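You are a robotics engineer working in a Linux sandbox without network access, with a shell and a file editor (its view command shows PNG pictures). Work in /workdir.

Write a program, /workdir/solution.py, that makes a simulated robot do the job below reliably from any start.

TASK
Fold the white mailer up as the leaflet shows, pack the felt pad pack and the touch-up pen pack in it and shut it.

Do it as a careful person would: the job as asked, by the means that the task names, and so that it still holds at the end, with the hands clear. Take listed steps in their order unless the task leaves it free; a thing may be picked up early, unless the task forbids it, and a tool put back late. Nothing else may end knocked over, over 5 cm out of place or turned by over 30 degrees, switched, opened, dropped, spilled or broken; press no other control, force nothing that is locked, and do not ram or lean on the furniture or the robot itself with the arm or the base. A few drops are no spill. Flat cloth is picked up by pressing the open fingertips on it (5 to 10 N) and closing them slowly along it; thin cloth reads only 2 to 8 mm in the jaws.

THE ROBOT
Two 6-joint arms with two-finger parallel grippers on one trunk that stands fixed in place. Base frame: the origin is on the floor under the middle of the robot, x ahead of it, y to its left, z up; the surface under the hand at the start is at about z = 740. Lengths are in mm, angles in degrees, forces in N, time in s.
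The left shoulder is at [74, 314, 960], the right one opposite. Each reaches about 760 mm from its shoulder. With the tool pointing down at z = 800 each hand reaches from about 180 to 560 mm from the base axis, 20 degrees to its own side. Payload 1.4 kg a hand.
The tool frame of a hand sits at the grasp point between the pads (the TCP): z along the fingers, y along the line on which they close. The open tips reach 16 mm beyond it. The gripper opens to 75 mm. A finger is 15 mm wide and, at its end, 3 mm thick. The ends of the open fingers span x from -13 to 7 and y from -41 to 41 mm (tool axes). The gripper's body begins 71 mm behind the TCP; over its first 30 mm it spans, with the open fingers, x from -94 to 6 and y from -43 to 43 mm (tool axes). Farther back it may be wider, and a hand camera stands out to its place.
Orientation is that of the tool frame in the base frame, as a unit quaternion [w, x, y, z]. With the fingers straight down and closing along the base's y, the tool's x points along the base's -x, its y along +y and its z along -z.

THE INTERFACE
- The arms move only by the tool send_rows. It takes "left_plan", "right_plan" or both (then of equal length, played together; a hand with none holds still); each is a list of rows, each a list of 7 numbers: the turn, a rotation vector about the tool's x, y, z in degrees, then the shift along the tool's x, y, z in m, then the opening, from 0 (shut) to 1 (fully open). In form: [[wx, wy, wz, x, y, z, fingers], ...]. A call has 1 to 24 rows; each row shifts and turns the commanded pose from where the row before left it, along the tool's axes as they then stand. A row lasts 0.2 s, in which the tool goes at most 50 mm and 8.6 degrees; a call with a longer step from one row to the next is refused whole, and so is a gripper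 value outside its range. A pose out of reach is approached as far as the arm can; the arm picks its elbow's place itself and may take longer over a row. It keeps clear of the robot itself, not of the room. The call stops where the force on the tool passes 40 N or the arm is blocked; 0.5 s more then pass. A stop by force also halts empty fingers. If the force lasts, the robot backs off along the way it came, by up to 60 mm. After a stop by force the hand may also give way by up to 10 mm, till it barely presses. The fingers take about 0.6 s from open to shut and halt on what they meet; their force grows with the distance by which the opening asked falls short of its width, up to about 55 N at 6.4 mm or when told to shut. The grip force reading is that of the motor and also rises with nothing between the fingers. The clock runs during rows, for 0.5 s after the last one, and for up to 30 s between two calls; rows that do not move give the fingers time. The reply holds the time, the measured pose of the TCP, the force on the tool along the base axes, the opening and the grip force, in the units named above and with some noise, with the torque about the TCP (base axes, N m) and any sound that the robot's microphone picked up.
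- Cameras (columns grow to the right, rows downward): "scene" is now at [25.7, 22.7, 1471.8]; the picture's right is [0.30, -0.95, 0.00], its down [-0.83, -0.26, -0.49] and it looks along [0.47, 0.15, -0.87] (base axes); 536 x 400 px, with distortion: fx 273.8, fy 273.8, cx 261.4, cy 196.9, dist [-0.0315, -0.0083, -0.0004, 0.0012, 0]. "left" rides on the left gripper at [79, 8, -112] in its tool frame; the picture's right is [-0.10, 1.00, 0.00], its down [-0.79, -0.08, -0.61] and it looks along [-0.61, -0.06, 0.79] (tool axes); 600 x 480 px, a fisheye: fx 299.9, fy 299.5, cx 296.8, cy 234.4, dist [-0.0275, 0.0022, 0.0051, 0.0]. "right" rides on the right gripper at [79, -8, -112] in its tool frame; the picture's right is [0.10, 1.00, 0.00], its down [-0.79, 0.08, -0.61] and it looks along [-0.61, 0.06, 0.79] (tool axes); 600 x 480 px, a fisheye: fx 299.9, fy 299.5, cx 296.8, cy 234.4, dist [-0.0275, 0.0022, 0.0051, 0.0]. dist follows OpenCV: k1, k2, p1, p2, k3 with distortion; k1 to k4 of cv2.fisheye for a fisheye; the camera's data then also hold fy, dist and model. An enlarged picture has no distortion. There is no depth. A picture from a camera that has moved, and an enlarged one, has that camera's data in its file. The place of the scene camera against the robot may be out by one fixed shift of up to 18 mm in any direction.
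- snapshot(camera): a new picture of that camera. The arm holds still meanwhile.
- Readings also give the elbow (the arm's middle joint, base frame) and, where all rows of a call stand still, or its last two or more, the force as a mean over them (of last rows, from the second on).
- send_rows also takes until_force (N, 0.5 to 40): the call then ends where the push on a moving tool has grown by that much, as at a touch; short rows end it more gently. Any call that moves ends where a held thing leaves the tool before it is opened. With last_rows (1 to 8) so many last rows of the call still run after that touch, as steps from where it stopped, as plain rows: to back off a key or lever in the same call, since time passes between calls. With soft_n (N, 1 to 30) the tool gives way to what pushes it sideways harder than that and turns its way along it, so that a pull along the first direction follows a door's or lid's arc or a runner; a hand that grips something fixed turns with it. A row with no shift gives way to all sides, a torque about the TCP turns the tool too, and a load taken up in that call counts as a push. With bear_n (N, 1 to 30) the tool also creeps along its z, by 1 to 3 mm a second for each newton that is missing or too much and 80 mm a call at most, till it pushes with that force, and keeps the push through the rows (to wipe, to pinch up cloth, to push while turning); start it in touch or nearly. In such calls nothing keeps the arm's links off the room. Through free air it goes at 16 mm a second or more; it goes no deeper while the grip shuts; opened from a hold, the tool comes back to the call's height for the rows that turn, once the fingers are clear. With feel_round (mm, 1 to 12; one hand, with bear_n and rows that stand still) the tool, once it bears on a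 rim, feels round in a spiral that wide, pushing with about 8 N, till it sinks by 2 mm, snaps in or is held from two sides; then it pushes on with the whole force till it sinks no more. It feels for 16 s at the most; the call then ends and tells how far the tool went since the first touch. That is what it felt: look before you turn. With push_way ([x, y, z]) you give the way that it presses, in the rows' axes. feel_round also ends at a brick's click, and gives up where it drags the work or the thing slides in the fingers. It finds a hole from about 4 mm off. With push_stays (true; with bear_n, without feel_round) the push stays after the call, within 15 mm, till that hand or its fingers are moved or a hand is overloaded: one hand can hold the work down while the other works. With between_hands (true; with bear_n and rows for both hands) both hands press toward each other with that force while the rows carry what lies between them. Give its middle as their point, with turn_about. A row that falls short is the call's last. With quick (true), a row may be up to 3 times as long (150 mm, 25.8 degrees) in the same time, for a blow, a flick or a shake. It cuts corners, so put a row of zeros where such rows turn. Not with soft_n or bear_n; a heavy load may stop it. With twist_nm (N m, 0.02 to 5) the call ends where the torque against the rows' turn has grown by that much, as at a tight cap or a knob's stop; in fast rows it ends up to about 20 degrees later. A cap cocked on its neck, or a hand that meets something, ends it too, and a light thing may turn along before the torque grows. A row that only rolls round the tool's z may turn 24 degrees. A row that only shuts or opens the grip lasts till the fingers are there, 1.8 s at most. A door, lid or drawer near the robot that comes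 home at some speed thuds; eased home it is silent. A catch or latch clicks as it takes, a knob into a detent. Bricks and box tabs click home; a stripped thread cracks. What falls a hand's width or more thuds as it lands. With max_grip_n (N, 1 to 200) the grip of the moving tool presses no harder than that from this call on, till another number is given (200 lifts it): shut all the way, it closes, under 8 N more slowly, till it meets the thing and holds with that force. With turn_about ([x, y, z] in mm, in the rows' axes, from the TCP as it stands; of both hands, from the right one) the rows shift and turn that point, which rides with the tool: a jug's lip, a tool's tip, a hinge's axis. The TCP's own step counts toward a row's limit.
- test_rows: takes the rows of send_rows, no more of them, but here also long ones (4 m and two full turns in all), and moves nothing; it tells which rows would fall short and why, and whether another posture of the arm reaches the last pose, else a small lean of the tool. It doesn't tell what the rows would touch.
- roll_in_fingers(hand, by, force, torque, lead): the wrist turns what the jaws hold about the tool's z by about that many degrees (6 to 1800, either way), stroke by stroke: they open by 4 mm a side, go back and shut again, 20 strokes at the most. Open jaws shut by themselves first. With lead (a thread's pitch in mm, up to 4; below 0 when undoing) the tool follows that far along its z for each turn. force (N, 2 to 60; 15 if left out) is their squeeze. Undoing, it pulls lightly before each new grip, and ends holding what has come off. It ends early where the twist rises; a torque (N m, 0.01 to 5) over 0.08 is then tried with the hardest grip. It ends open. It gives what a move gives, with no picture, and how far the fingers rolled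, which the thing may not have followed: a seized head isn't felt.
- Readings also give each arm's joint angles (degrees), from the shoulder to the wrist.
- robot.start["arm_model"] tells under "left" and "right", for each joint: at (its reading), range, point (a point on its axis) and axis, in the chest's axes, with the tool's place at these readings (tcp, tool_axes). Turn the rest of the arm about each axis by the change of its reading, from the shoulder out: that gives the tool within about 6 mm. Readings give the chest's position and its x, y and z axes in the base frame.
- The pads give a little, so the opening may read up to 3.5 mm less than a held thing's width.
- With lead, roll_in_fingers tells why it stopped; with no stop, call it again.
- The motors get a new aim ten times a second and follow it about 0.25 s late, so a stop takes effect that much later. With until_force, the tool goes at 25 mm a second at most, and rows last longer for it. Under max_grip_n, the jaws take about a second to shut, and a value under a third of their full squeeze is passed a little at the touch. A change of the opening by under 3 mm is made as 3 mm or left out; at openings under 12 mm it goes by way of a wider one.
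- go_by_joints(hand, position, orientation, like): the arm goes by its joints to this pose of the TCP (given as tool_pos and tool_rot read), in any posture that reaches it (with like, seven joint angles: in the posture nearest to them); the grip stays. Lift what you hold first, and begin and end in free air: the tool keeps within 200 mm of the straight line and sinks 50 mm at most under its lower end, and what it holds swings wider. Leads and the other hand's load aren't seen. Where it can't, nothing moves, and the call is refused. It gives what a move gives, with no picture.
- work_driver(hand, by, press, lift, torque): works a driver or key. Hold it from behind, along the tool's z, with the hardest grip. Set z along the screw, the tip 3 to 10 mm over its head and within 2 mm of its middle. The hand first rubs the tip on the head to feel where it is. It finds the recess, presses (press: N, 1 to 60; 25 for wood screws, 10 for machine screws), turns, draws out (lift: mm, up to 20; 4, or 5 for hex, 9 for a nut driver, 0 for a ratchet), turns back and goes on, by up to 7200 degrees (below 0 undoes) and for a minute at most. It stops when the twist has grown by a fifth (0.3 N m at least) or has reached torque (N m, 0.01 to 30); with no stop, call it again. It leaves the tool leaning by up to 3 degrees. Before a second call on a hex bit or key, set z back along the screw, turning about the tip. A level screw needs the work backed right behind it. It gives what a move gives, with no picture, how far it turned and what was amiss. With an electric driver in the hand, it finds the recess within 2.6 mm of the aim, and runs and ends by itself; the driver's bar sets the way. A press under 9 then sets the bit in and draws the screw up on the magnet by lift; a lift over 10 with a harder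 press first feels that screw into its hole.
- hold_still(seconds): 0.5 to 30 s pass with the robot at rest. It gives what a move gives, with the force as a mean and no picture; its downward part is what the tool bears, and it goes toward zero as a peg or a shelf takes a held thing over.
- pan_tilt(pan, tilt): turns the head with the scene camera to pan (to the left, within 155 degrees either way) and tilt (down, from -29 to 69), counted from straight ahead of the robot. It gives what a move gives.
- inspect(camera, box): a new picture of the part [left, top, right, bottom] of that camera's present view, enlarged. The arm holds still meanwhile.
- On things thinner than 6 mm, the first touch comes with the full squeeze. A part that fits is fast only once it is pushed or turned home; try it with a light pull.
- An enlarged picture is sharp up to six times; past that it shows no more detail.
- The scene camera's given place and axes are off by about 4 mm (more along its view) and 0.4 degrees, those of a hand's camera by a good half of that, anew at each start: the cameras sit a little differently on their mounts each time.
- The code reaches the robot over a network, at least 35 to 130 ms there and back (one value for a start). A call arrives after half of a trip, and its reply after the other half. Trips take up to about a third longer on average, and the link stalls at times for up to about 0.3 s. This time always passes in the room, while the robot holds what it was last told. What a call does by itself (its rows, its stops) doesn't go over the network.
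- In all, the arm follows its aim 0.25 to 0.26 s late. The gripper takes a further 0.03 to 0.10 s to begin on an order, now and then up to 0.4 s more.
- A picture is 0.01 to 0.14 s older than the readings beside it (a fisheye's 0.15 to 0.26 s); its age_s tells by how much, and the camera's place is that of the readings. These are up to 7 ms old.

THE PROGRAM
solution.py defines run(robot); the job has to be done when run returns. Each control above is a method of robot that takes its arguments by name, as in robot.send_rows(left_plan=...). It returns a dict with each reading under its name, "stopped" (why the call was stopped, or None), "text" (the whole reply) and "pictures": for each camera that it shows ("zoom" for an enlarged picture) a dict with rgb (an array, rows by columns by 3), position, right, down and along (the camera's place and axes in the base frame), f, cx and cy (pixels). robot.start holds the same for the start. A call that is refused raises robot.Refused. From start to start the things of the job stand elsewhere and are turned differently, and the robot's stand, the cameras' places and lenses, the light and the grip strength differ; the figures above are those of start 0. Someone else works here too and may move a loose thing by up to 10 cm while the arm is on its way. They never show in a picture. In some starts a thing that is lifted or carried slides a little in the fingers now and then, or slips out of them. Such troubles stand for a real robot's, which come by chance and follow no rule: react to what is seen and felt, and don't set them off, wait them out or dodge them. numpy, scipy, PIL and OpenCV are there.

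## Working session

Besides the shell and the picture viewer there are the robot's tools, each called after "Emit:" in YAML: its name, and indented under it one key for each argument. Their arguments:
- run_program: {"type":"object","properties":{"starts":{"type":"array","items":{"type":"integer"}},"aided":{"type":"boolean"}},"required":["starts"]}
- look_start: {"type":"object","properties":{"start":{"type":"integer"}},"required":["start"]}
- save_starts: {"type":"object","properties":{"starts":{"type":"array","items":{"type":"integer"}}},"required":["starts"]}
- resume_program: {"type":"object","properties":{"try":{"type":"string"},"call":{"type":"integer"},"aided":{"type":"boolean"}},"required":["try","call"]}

Start 0 reads:
time: 0.0
left_tool_pos: [218.9, 501.3, 1001.8]
left_tool_rot: [-0.001, -0.002, 1.0, 0.004]
left_force: [0.4, 0.1, -0.5]
left_moment: [0.0, -0.02, 0.05]
left_gripper_width: 75.0
left_grasp_force: 0.1
left_joint angles: [-44.5, 2.9, 0.0, 96.7, 80.2, 90.4, -44.4]
left_elbow: [84.0, 322.9, 1224.0]
right_tool_pos: [293.6, -415.7, 951.4]
right_tool_rot: [-0.001, 0.001, 1.0, -0.004]
right_force: [0.5, 0.7, 0.7]
right_moment: [-0.03, 0.0, 0.01]
right_gripper_width: 75.0
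right_grasp_force: 0.0
right_joint angles: [-22.4, 6.6, 0.0, 104.2, 69.2, 90.5, -22.2]
right_elbow: [105.8, -319.0, 1222.0]
chest position: [0.0, 0.0, 959.9]
chest axes: [[1.0, 0.0004, 0.0], [-0.0004, 1.0, 0.0], [0.0, 0.0, 1.0]]
head pan, tilt: [17.5, 60.8]
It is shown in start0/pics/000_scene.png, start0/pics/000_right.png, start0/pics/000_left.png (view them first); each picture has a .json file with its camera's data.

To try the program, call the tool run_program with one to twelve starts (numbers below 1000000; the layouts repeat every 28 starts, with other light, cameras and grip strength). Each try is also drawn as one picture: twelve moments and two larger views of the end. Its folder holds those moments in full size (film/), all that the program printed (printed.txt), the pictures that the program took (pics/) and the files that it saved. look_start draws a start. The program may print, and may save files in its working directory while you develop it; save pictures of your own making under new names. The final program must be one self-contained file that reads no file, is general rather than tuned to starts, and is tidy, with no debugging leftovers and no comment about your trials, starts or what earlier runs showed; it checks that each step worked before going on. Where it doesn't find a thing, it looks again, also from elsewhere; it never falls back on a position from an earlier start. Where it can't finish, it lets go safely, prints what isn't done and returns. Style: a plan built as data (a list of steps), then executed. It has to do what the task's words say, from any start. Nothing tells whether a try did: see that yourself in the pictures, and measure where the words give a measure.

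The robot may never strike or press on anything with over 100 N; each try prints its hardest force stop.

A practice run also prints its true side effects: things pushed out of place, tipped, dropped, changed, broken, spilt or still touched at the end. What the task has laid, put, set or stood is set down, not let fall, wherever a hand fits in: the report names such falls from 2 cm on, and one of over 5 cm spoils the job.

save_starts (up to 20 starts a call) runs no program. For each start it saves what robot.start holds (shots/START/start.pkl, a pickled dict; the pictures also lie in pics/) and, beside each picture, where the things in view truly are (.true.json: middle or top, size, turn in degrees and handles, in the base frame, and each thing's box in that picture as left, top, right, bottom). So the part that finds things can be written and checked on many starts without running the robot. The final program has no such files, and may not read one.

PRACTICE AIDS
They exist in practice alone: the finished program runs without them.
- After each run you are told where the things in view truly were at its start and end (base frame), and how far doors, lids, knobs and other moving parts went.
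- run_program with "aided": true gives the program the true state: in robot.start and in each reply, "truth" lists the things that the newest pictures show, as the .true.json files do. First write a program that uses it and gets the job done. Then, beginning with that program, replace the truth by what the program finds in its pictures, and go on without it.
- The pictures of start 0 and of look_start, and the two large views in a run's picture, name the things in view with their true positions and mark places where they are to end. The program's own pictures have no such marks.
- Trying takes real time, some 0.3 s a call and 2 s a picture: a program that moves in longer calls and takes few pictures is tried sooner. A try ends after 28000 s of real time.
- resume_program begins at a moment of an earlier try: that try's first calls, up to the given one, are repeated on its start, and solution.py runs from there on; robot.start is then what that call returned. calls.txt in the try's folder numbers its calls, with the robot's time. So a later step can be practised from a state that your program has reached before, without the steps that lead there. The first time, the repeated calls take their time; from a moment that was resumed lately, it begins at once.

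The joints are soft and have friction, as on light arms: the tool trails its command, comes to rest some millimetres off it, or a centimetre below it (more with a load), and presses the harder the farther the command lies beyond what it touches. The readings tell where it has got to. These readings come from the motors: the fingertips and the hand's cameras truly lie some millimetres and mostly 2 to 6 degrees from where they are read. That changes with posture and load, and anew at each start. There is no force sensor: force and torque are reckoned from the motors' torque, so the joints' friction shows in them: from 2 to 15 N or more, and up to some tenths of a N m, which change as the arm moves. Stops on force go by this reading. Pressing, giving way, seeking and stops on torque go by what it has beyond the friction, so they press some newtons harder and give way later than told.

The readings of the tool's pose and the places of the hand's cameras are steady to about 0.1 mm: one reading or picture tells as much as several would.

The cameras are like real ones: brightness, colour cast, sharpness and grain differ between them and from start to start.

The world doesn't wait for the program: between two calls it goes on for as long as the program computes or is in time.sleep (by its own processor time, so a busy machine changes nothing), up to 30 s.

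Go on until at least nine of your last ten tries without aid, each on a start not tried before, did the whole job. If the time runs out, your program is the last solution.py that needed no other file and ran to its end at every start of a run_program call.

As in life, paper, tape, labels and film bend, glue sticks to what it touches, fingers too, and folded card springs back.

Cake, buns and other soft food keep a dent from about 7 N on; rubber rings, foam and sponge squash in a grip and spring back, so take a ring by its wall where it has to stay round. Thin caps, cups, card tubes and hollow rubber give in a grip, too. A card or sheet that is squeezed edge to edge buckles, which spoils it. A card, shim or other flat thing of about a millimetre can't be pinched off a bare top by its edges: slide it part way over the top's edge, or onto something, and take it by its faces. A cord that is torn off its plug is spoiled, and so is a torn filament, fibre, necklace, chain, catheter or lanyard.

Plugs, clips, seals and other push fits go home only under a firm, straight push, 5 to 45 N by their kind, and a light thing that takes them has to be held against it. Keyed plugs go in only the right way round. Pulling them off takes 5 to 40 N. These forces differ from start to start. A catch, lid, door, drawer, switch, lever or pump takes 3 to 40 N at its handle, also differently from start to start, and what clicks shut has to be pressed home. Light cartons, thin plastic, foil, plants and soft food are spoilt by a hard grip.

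```bash
cd /workdir; ls -laR . | head -50; cat start0/pics/*.json; nproc; free -g; python3 -c "import cv2, scipy, numpy; print(cv2.__version__, scipy.__version__, numpy.__version__)"; pip list 2>/dev/null
```

```text
.:
total 16
drwxr-xr-x  4 agent agent 4096 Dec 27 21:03 .
drwxr-xr-x 22 root  root  4096 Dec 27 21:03 ..
drwxr-xr-x  2 agent agent 4096 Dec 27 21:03 pics
drwxr-xr-x  3 agent agent 4096 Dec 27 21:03 start0

./pics:
total 8
drwxr-xr-x 2 agent agent 4096 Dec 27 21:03 .
drwxr-xr-x 4 agent agent 4096 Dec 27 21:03 ..

./start0:
total 12
drwxr-xr-x 3 agent agent 4096 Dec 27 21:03 .
drwxr-xr-x 4 agent agent 4096 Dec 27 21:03 ..
drwxr-xr-x 2 agent agent 4096 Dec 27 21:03 pics

./start0/pics:
total 1044
drwxr-xr-x 2 agent agent   4096 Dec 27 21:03 .
drwxr-xr-x 3 agent agent   4096 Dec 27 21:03 ..
-rw-r--r-- 1 agent agent    269 Jan  1  1970 000_left.json
-rw-r--r-- 1 agent agent 348989 Jan  1  1970 000_left.png
-rw-r--r-- 1 agent agent    271 Jan  1  1970 000_right.json
-rw-r--r-- 1 agent agent 354471 Jan  1  1970 000_right.png
-rw-r--r-- 1 agent agent    274 Jan  1  1970 000_scene.json
-rw-r--r-- 1 agent agent 338956 Jan  1  1970 000_scene.png
{"position": [139.5, 507.4, 1113.9], "right": [0.0932, 0.9956, 0.0075], "down": [0.7888, -0.0784, 0.6097], "along": [0.6076, -0.051, -0.7926], "f": 299.9, "cx": 296.8, "cy": 234.4, "fy": 299.5, "dist": [-0.0275, 0.0022, 0.0051, 0.0], "model": "fisheye", "age_s": 0.207}{"position": [214.4, -421.1, 1064.2], "right": [-0.0958, 0.9953, -0.0088], "down": [0.7888, 0.0813, 0.6093], "along": [0.6072, 0.0514, -0.7929], "f": 299.9, "cx": 296.8, "cy": 234.4, "fy": 299.5, "dist": [-0.0275, 0.0022, 0.0051, 0.0], "model": "fisheye", "age_s": 0.221}{"position": [25.7, 22.7, 1471.8], "right": [0.3015, -0.9535, 0.0], "down": [-0.8321, -0.2631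, -0.4883], "along": [0.4656, 0.1472, -0.8727], "f": 273.8, "cx": 261.4, "cy": 196.9, "fy": 273.8, "dist": [-0.0315, -0.0083, -0.0004, 0.0012, 0], "model": "radial", "age_s": 0.036}2
               total        used        free      shared  buff/cache   available
Mem:               3           0           3           0           0           3
Swap:              0           0           0
4.12.0 1.16.1 2.3.5
```

View /workdir/start0/pics/000_scene.png

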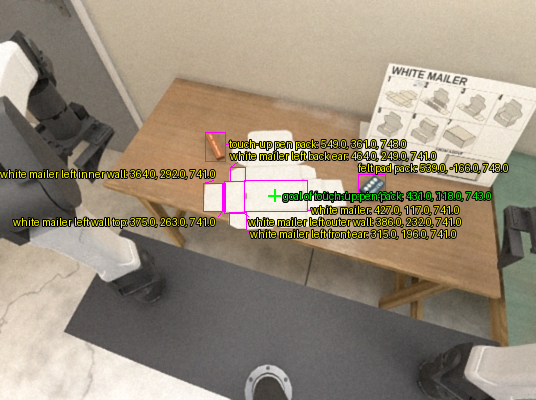

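View /workdir/start0/pics/000_right.png

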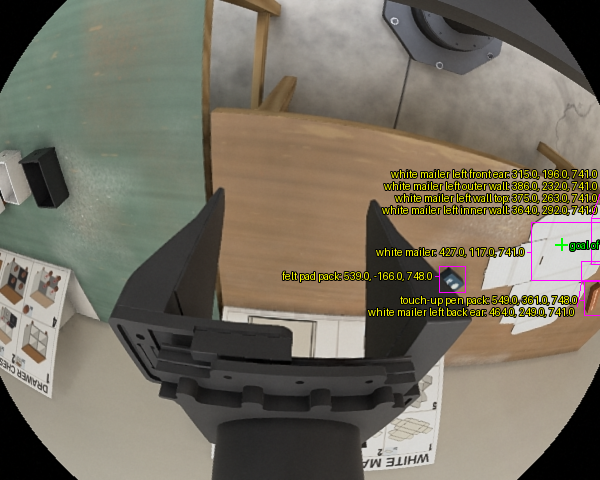

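View /workdir/start0/pics/000_left.png

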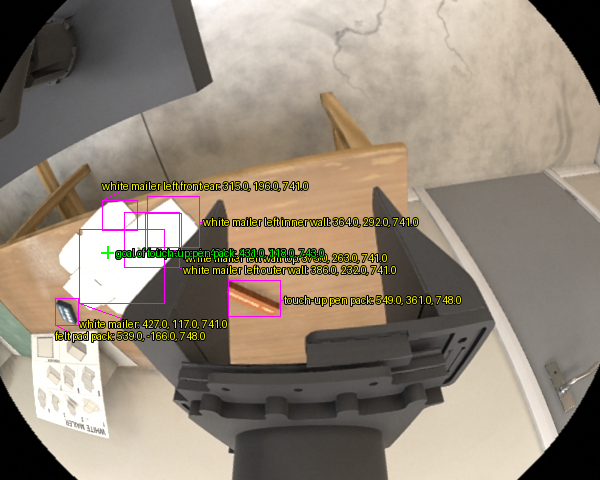

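Emit:
save_starts:
  starts: [0,1,2,3,4,5,6,7,8,9,10,11,12,13]

```text
shots/0: start.pkl, pics/000_scene.true.json, pics/000_right.true.json, pics/000_left.true.json
shots/1: start.pkl, pics/000_scene.true.json, pics/000_right.true.json, pics/000_left.true.json
shots/2: start.pkl, pics/000_scene.true.json, pics/000_right.true.json, pics/000_left.true.json
shots/3: start.pkl, pics/000_scene.true.json, pics/000_right.true.json, pics/000_left.true.json
shots/4: start.pkl, pics/000_scene.true.json, pics/000_right.true.json, pics/000_left.true.json
shots/5: start.pkl, pics/000_scene.true.json, pics/000_right.true.json, pics/000_left.true.json
shots/6: start.pkl, pics/000_scene.true.json, pics/000_right.true.json, pics/000_left.true.json
shots/7: start.pkl, pics/000_scene.true.json, pics/000_right.true.json, pics/000_left.true.json
shots/8: start.pkl, pics/000_scene.true.json, pics/000_right.true.json, pics/000_left.true.json
shots/9: start.pkl, pics/000_scene.true.json, pics/000_right.true.json, pics/000_left.true.json
shots/10: start.pkl, pics/000_scene.true.json, pics/000_right.true.json, pics/000_left.true.json
shots/11: start.pkl, pics/000_scene.true.json, pics/000_right.true.json, pics/000_left.true.json
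shots/12: start.pkl, pics/000_scene.true.json, pics/000_right.true.json, pics/000_left.true.json
shots/13: start.pkl, pics/000_scene.true.json, pics/000_right.true.json, pics/000_left.true.json
```

```bash
cd /workdir; cat > solution.py <<'EOF'
import pickle
from PIL import Image
def run(robot):
    s=robot.start
    print({k:v for k,v in s.items() if k not in('pictures',)})
    for i,b in enumerate([[355,55,536,190],[380,60,460,120],[440,60,530,130],[370,100,450,160],[430,110,520,180],[190,110,370,250]]):
        r=robot.inspect(camera='scene',box=b)
        print(r['text'])
        print({k:(v if k!='rgb' else v.shape) for k,v in r['pictures']['zoom'].items()})
        Image.fromarray(r['pictures']['zoom']['rgb']).save(f'z{i}.png')
    print([m for m in dir(robot)])
EOF
```

```text
(no output)
```

Emit:
run_program:
  starts: [0]
  aided: true

```text
start 0: the program ran to its end; ended at 2 s after 6 calls; force stops 0; side effects: none; picture: runs/002_start0/film.png
truly, at the start (base frame, mm): white mailer middle [427.0, 117.0, 741.0], turned -70.0 degrees; felt pad pack middle [539.0, -166.0, 748.0], turned 150.0 degrees; white mailer inside top [431.0, 118.0, 743.0], turned -70.0 degrees; touch-up pen pack middle [549.0, 361.0, 748.0], turned 42.0 degrees; white mailer left inner wall middle [364.0, 292.0, 741.0], turned to -0.0 degrees (shut 90.0, open 0.0); white mailer left wall top middle [375.0, 263.0, 741.0], turned to -0.0 degrees (shut 90.0, open 0.0); white mailer left outer wall middle [386.0, 232.0, 741.0], turned to -0.0 degrees (shut 90.0, open 0.0); white mailer left front ear middle [315.0, 196.0, 741.0], turned to -0.0 degrees (shut 90.0, open 0.0); white mailer left back ear middle [464.0, 249.0, 741.0], turned to 0.0 degrees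 (shut 90.0, open 0.0)
truly, at the end (base frame, mm): white mailer middle [427.0, 117.0, 741.0], turned -70.0 degrees; felt pad pack middle [539.0, -166.0, 748.0], turned 150.0 degrees; white mailer inside top [431.0, 118.0, 743.0], turned -70.0 degrees; touch-up pen pack middle [549.0, 361.0, 748.0], turned 42.0 degrees; white mailer left inner wall middle [364.0, 292.0, 741.0], turned to -0.0 degrees (shut 90.0, open 0.0); white mailer left wall top middle [375.0, 263.0, 741.0], turned to -0.0 degrees (shut 90.0, open 0.0); white mailer left outer wall middle [386.0, 232.0, 741.0], turned to -0.0 degrees (shut 90.0, open 0.0); white mailer left front ear middle [315.0, 196.0, 741.0], turned to -0.0 degrees (shut 90.0, open 0.0); white mailer left back ear middle [464.0, 249.0, 741.0], turned to 0.0 degrees (shut 90.0, open 0.0)
truly, parts that move: white mailer left inner wall turns from 90 (shut) to 0 (open) degrees: -0 at the start, -0 to -0 on the way, -0 at the end; white mailer left wall top turns from 90 (shut) to 0 (open) degrees: -0 at the start, -0 to -0 on the way, -0 at the end; white mailer left outer wall turns from 90 (shut) to 0 (open) degrees: -0 at the start, -0 to -0 on the way, -0 at the end; white mailer left front ear turns from 90 (shut) to 0 (open) degrees: -0 at the start, -0 to -0 on the way, -0 at the end; white mailer left back ear turns from 90 (shut) to 0 (open) degrees: 0 at the start, 0 to 0 on the way, 0 at the end
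4, -0.0011], [-0.0025, -0.0089, -1.0]], 'slides': [False, False, False, False, False, False, False], 'tcp': [293.6, -415.7, -8.7], 'tool_axes': [[-1.0, 0.0028, 0.0024], [0.0028, 1.0, -0.0089], [-0.0025, -0.0089, -1.0]]}}}
2.71 times; it has an f, cx and cy of its own
{'position': array([  25.7,   22.7, 1471.8]), 'right': array([ 0.3011, -0.9536,  0.    ]), 'down': array([-0.8322, -0.2628, -0.4883]), 'along': array([ 0.4656,  0.1471, -0.8727]), 'f': 742.5, 'cx': -254.5, 'cy': 411.5, 'age_s': 0.026, 'rgb': (396, 536, 3)}
6.23 times; it has an f, cx and cy of its own
{'position': array([  25.7,   22.7, 1471.8]), 'right': array([ 0.3011, -0.9536,  0.    ]), 'down': array([-0.8322, -0.2628, -0.4883]), 'along': array([ 0.4656,  0.147 , -0.8727]), 'f': 1706.9, 'cx': -741.6, 'cy': 878.4, 'age_s': 0.047, 'rgb': (396, 536, 3)}
5.15 times; it has an f, cx and cy of its own
{'position': array([  25.7,   22.7, 1471.8]), 'right': array([ 0.3011, -0.9536,  0.    ]), 'down': array([-0.8322, -0.2628, -0.4883]), 'along': array([ 0.4656,  0.147 , -0.8727]), 'f': 1410.0, 'cx': -929.7, 'cy': 745.3, 'age_s': 0.044, 'rgb': (396, 536, 3)}
6.40 times; it has an f, cx and cy of its own
{'position': array([  25.7,   22.7, 1471.8]), 'right': array([ 0.3011, -0.9536,  0.    ]), 'down': array([-0.8322, -0.2628, -0.4883]), 'along': array([ 0.4656,  0.147 , -0.8727]), 'f': 1752.1, 'cx': -697.0, 'cy': 632.9, 'age_s': 0.019, 'rgb': (396, 536, 3)}
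5.39 times; it has an f, cx and cy of its own
{'position': array([  25.7,   22.7, 1471.8]), 'right': array([ 0.3011, -0.9536,  0.    ]), 'down': array([-0.8322, -0.2628, -0.4883]), 'along': array([ 0.4656,  0.147 , -0.8727]), 'f': 1476.4, 'cx': -918.0, 'cy': 487.6, 'age_s': 0.039, 'rgb': (396, 536, 3)}
2.81 times; it has an f, cx and cy of its own
{'position': array([  25.7,   22.7, 1471.8]), 'right': array([ 0.3011, -0.9536,  0.    ]), 'down': array([-0.8322, -0.2628, -0.4883]), 'along': array([ 0.4656,  0.147 , -0.8727]), 'f': 768.2, 'cx': 215.3, 'cy': 245.6, 'age_s': 0.021, 'rgb': (396, 536, 3)}
['Refused', '__class__', '__delattr__', '__dict__', '__dir__', '__doc__', '__eq__', '__firstlineno__', '__format__', '__ge__', '__getattr__', '__getattribute__', '__getstate__', '__gt__', '__hash__', '__init__', '__init_subclass__', '__le__', '__lt__', '__module__', '__ne__', '__new__', '__reduce__', '__reduce_ex__', '__repr__', '__setattr__', '__sizeof__', '__static_attributes__', '__str__', '__subclasshook__', '__weakref__', '_answer', '_n', 'start']
```

```bash
cd /workdir; ls -R runs | head -50; cat runs/002_start0/printed.txt | cut -c1-6000; cat shots/0/pics/000_scene.true.json
```

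```text
runs:
002_start0

runs/002_start0:
calls.txt
film
film.png
pics
printed.txt
solution.py
z0.png
z1.png
z2.png
z3.png
z4.png
z5.png

runs/002_start0/film:
00_0s.png
01_0s.png
02_0s.png
03_0s.png
04_0s.png
05_0s.png
06_2s.png
07_2s.png
08_2s.png
09_2s.png
10_2s.png
11_2s.png

runs/002_start0/pics:
000_left.json
000_left.png
000_right.json
000_right.png
000_scene.json
000_scene.png
001_zoom.json
001_zoom.png
002_zoom.json
002_zoom.png
003_zoom.json
003_zoom.png
004_zoom.json
004_zoom.png
005_zoom.json
005_zoom.png
006_zoom.json
006_zoom.png
{'stopped': None, 'text': 'time: 0.0\nleft_tool_pos: [218.9, 501.3, 1001.8]\nleft_tool_rot: [-0.001, -0.002, 1.0, 0.004]\nleft_force: [0.4, 0.1, -0.5]\nleft_moment: [0.0, -0.02, 0.05]\nleft_gripper_width: 75.0\nleft_grasp_force: 0.1\nleft_joint angles: [-44.5, 2.9, 0.0, 96.7, 80.2, 90.4, -44.4]\nleft_elbow: [84.0, 322.9, 1224.0]\nright_tool_pos: [293.6, -415.7, 951.4]\nright_tool_rot: [-0.001, 0.001, 1.0, -0.004]\nright_force: [0.5, 0.7, 0.7]\nright_moment: [-0.03, 0.0, 0.01]\nright_gripper_width: 75.0\nright_grasp_force: 0.0\nright_joint angles: [-22.4, 6.6, 0.0, 104.2, 69.2, 90.5, -22.2]\nright_elbow: [105.8, -319.0, 1222.0]\nchest position: [0.0, 0.0, 959.9]\nchest axes: [[1.0, 0.0004, 0.0], [-0.0004, 1.0, 0.0], [0.0, 0.0, 1.0]]\nhead pan, tilt: [17.5, 60.8]', 'time': 0.0, 'left_tool_pos': [218.9, 501.3, 1001.8], 'left_tool_rot': [-0.001, -0.002, 1.0, 0.004], 'left_force': [0.4, 0.1, -0.5], 'left_moment': [0.0, -0.02, 0.05], 'left_gripper_width': 75.0, 'left_grasp_force': 0.1, 'left_joint angles': [-44.5, 2.9, 0.0, 96.7, 80.2, 90.4, -44.4], 'left_elbow': [84.0, 322.9, 1224.0], 'right_tool_pos': [293.6, -415.7, 951.4], 'right_tool_rot': [-0.001, 0.001, 1.0, -0.004], 'right_force': [0.5, 0.7, 0.7], 'right_moment': [-0.03, 0.0, 0.01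], 'right_gripper_width': 75.0, 'right_grasp_force': 0.0, 'right_joint angles': [-22.4, 6.6, 0.0, 104.2, 69.2, 90.5, -22.2], 'right_elbow': [105.8, -319.0, 1222.0], 'chest position': [0.0, 0.0, 959.9], 'chest axes': [[1.0, 0.0004, 0.0], [-0.0004, 1.0, 0.0], [0.0, 0.0, 1.0]], 'head pan, tilt': [17.5, 60.8], 'truth': [{'name': 'white mailer', 'centre': [427.0, 117.0, 741.0], 'size': [186.0, 103.0, 3.0], 'yaw': -70.0, 'tilt': 0, 'foot_top_z': [740.0, 743.0]}, {'name': 'felt pad pack', 'centre': [539.0, -166.0, 748.0], 'size': [75.0, 45.0, 17.0], 'yaw': 150.0, 'tilt': 0, 'foot_top_z': [740.0, 757.0]}, {'name': 'white mailer inside', 'top': [431.0, 118.0, 743.0], 'size': [142.0, 76.0], 'yaw': -70.0}, {'name': 'touch-up pen pack', 'centre': [549.0, 361.0, 748.0], 'size': [115.0, 28.0, 17.0], 'yaw': 42.0, 'tilt': 0, 'foot_top_z': [740.0, 757.0]}, {'name': 'white mailer left inner wall', 'centre': [364.0, 292.0, 741.0], 'handles': [[357.0, 312.0, 741.0]], 'moves': 'turns', 'axis': [0.94, 0.33, 0.0], 'pivot': [374.0, 266.0, 741.0], 'now': -0.0, 'shut_open': [90.0, 0.0]}, {'name': 'white mailer left wall top', 'centre': [375.0, 263.0, 741.0], 'moves': 'turns', 'axis': [0.94, 0.33, 0.0], 'pivot': [376.0, 259.0, 741.0], 'now': -0.0, 'shut_open': [90.0, 0.0]}, {'name': 'white mailer left outer wall', 'centre': [386.0, 232.0, 741.0], 'moves': 'turns', 'axis': [0.94, 0.33, 0.0], 'pivot': [396.0, 205.0, 741.0], 'now': -0.0, 'shut_open': [90.0, 0.0]}, {'name': 'white mailer left front ear', 'centre': [315.0, 196.0, 741.0], 'handles': [[313.0, 214.0, 741.0]], 'moves': 'turns', 'axis': [0.94, 0.33, 0.0], 'pivot': [320.0, 174.0, 741.0], 'now': -0.0, 'shut_open': [90.0, 0.0]}, {'name': 'white mailer left back ear', 'centre': [464.0, 249.0, 741.0], 'handles': [[454.0, 264.0, 741.0]], 'moves':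 'turns', 'axis': [0.94, 0.33, 0.0], 'pivot': [473.0, 229.0, 741.0], 'now': 0.0, 'shut_open': [90.0, 0.0]}], 'arm_model': {'left': {'at': [-44.53, 2.88, 0.0, 96.71, 80.17, 90.42, -44.36], 'range': [[-148.0, 173.0], [-88.0, 118.0], [0.0, 0.0], [2.0, 175.0], [-88.0, 88.0], [2.0, 178.0], [-118.0, 118.0]], 'point': [[60.0, 300.0, -40.9], [74.3, 314.0, 0.0], [74.3, 314.0, 0.0], [83.7, 323.3, 263.7], [263.1, 499.7, 282.0], [291.4, 527.7, 208.2], [263.2, 500.3, 172.7]], 'axis': [[0.0, 0.0, -1.0], [-0.7013, 0.7129, 0.0], [0.0, 0.0, 0.0], [-0.7013, 0.7129, 0.0], [-0.7013, 0.7129, 0.0], [0.7129, 0.7013, 0.0042], [0.0021, -0.0082, 1.0]], 'slides': [False, False, False, False, False, False, False], 'tcp': [218.9, 501.2, 41.8], 'tool_axes': [[-1.0, -0.0031, 0.0021], [-0.003, 1.0, 0.0082], [-0.0021, 0.0082, -1.0]]}, 'right': {'at': [-22.36, 6.55, 0.0, 104.23, 69.15, 90.52, -22.2], 'range': [[-148.0, 173.0], [-88.0, 118.0], [0.0, 0.0], [2.0, 175.0], [-88.0, 88.0], [2.0, 178.0], [-118.0, 118.0]], 'point': [[60.0, -300.0, -40.9], [78.5, -307.6, 0.0], [78.5, -307.6, 0.0], [106.4, -319.0, 262.3], [337.9, -414.3, 231.4], [374.5, -429.4, 157.5], [337.9, -414.7, 122.1]], 'axis': [[0.0, 0.0, 1.0], [0.3804, 0.9248, 0.0], [0.0, 0.0, 0.0], [0.3804, 0.9248, 0.0], [0.3804, 0.9248, 0.0], [-0.9248, 0.3804, -0.0011], [-0.0025, -0.0089, -1.0]], 'slides': [False, False, False, False, False, False, False], 'tcp': [293.6, -415.7, -8.7], 'tool_axes': [[-1.0, 0.0028, 0.0024], [0.0028, 1.0, -0.0089], [-0.0025, -0.0089, -1.0]]}}}
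2.71 times; it has an f, cx and cy of its own
{'position': array([  25.7,   22.7, 1471.8]), 'right': array([ 0.3011, -0.9536,  0.    ]), 'down': array([-0.8322, -0.2628, -0.4883]), 'along': array([ 0.4656,  0.1471, -0.8727]), 'f': 742.5, 'cx': -254.5, 'cy': 411.5, 'age_s': 0.026, 'rgb': (396, 536, 3)}
6.23 times; it has an f, cx and cy of its own
{'position': array([  25.7,   22.7, 1471.8]), 'right': array([ 0.3011, -0.9536,  0.    ]), 'down': array([-0.8322, -0.2628, -0.4883]), 'along': array([ 0.4656,  0.147 , -0.8727]), 'f': 1706.9, 'cx': -741.6, 'cy': 878.4, 'age_s': 0.047, 'rgb': (396, 536, 3)}
5.15 times; it has an f, cx and cy of its own
{'position': array([  25.7,   22.7, 1471.8]), 'right': array([ 0.3011, -0.9536,  0.    ]), 'down': array([-0.8322, -0.2628, -0.4883]), 'along': array([ 0.4656,  0.147 , -0.8727]), 'f': 1410.0, 'cx': -929.7, 'cy': 745.3, 'age_s': 0.044, 'rgb': (396, 536, 3)}
6.40 times; it has an f, cx and cy of its own
{'position': array([  25.7,   22.7, 1471.8]), 'right': array([ 0.3011, -0.9536,  0.    ]), 'down': array([-0.8322, -0.2628, -0.4883]), 'along': array([ 0.4656,  0.147 , -0.8727]), 'f': 1752.1, 'cx': -697.0, 'cy': 632.9, 'age_s': 0.019, 'rgb': (396, 536, 3)}
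5.39 times; it has an f, cx and cy of its own
{'position': array([  25.7,   22.7, 1471.8]), 'right': array([ 0.3011, -0.9536,  0.    ]), 'down': array([-0.8322, -0.2628, -0.4883]), 'along': array([ 0.4656,  0.147 , -0.8727]), 'f': 1476.4, 'cx': -918.0, 'cy': 487.6, 'age_s': 0.039, 'rgb': (396, 536, 3)}
2.81 times; it has an f, cx and cy of its own
{'position': array([  25.7,   22.7, 1471.8]), 'right': array([ 0.3011, -0.9536,  0.    ]), 'down': array([-0.8322, -0.2628, -0.4883]), 'along': array([ 0.4656,  0.147 , -0.8727]), 'f': 768.2, 'cx': 215.3, 'cy': 245.6, 'age_s': 0.021, 'rgb': (396, 536, 3)}
['Refused', '__class__', '__delattr__', '__dict__', '__dir__', '__doc__', '__eq__', '__firstlineno__', '__format__', '__ge__', '__getattr__', '__getattribute__', '__getstate__', '__gt__', '__hash__', '__init__', '__init_subclass__', '__le__', '__lt__', '__module__', '__ne__', '__new__', '__reduce__', '__reduce_ex__', '__repr__', '__setattr__', '__sizeof__', '__static_attributes__', '__str__', '__subclasshook__', '__weakref__', '_answer', '_n', 'start']
{"time_s": 0.0, "things": [{"name": "white mailer", "centre": [427.0, 117.0, 741.0], "size": [186.0, 103.0, 3.0], "yaw": -70.0, "tilt": 0, "foot_top_z": [740.0, 743.0], "box": [244, 180, 307, 211]}, {"name": "felt pad pack", "centre": [539.0, -166.0, 748.0], "size": [75.0, 45.0, 17.0], "yaw": 150.0, "tilt": 0, "foot_top_z": [740.0, 757.0], "box": [358, 174, 385, 201]}, {"name": "white mailer inside", "top": [431.0, 118.0, 743.0], "size": [142.0, 76.0], "yaw": -70.0}, {"name": "touch-up pen pack", "centre": [549.0, 361.0, 748.0], "size": [115.0, 28.0, 17.0], "yaw": 42.0, "tilt": 0, "foot_top_z": [740.0, 757.0], "box": [205, 132, 225, 161]}, {"name": "white mailer left inner wall", "centre": [364.0, 292.0, 741.0], "handles": [[357.0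, 312.0, 741.0]], "moves": "turns", "axis": [0.94, 0.33, 0.0], "pivot": [374.0, 266.0, 741.0], "now": -0.0, "shut_open": [90.0, 0.0], "box": [203, 183, 223, 211]}, {"name": "white mailer left wall top", "centre": [375.0, 263.0, 741.0], "moves": "turns", "axis": [0.94, 0.33, 0.0], "pivot": [376.0, 259.0, 741.0], "now": -0.0, "shut_open": [90.0, 0.0], "box": [222, 183, 225, 211]}, {"name": "white mailer left outer wall", "centre": [386.0, 232.0, 741.0], "moves": "turns", "axis": [0.94, 0.33, 0.0], "pivot": [396.0, 205.0, 741.0], "now": -0.0, "shut_open": [90.0, 0.0], "box": [224, 181, 244, 213]}, {"name": "white mailer left front ear", "centre": [315.0, 196.0, 741.0], "handles": [[313.0, 214.0, 741.0]], "moves": "turns", "axis": [0.94, 0.33, 0.0], "pivot": [320.0, 174.0, 741.0], "now": -0.0, "shut_open": [90.0, 0.0], "box": [229, 212, 246, 229]}, {"name": "white mailer left back ear", "centre": [464.0, 249.0, 741.0], "handles": [[454.0, 264.0, 741.0]], "moves": "turns", "axis": [0.94, 0.33, 0.0], "pivot": [473.0, 229.0, 741.0], "now": 0.0, "shut_open": [90.0, 0.0], "box": [230, 167, 245, 181]}]}
```

```bash
cd /workdir/runs/002_start0; python3 -c "
from PIL import Image
for n in ['z0','z5']:
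    im=Image.open(n+'.png'); im.resize((im.width*2,im.height*2),Image.LANCZOS).save('/tmp/'+n+'.png')
ims=[Image.open(f'z{i}.png') for i in (1,2,3,4)]
W=Image.new('RGB',(1072,792))
for i,im in enumerate(ims): W.paste(im,((i%2)*536,(i//2)*396))
W.resize((1608,1188),Image.LANCZOS).save('/tmp/m.png')
"
```

```text
(no output)
```

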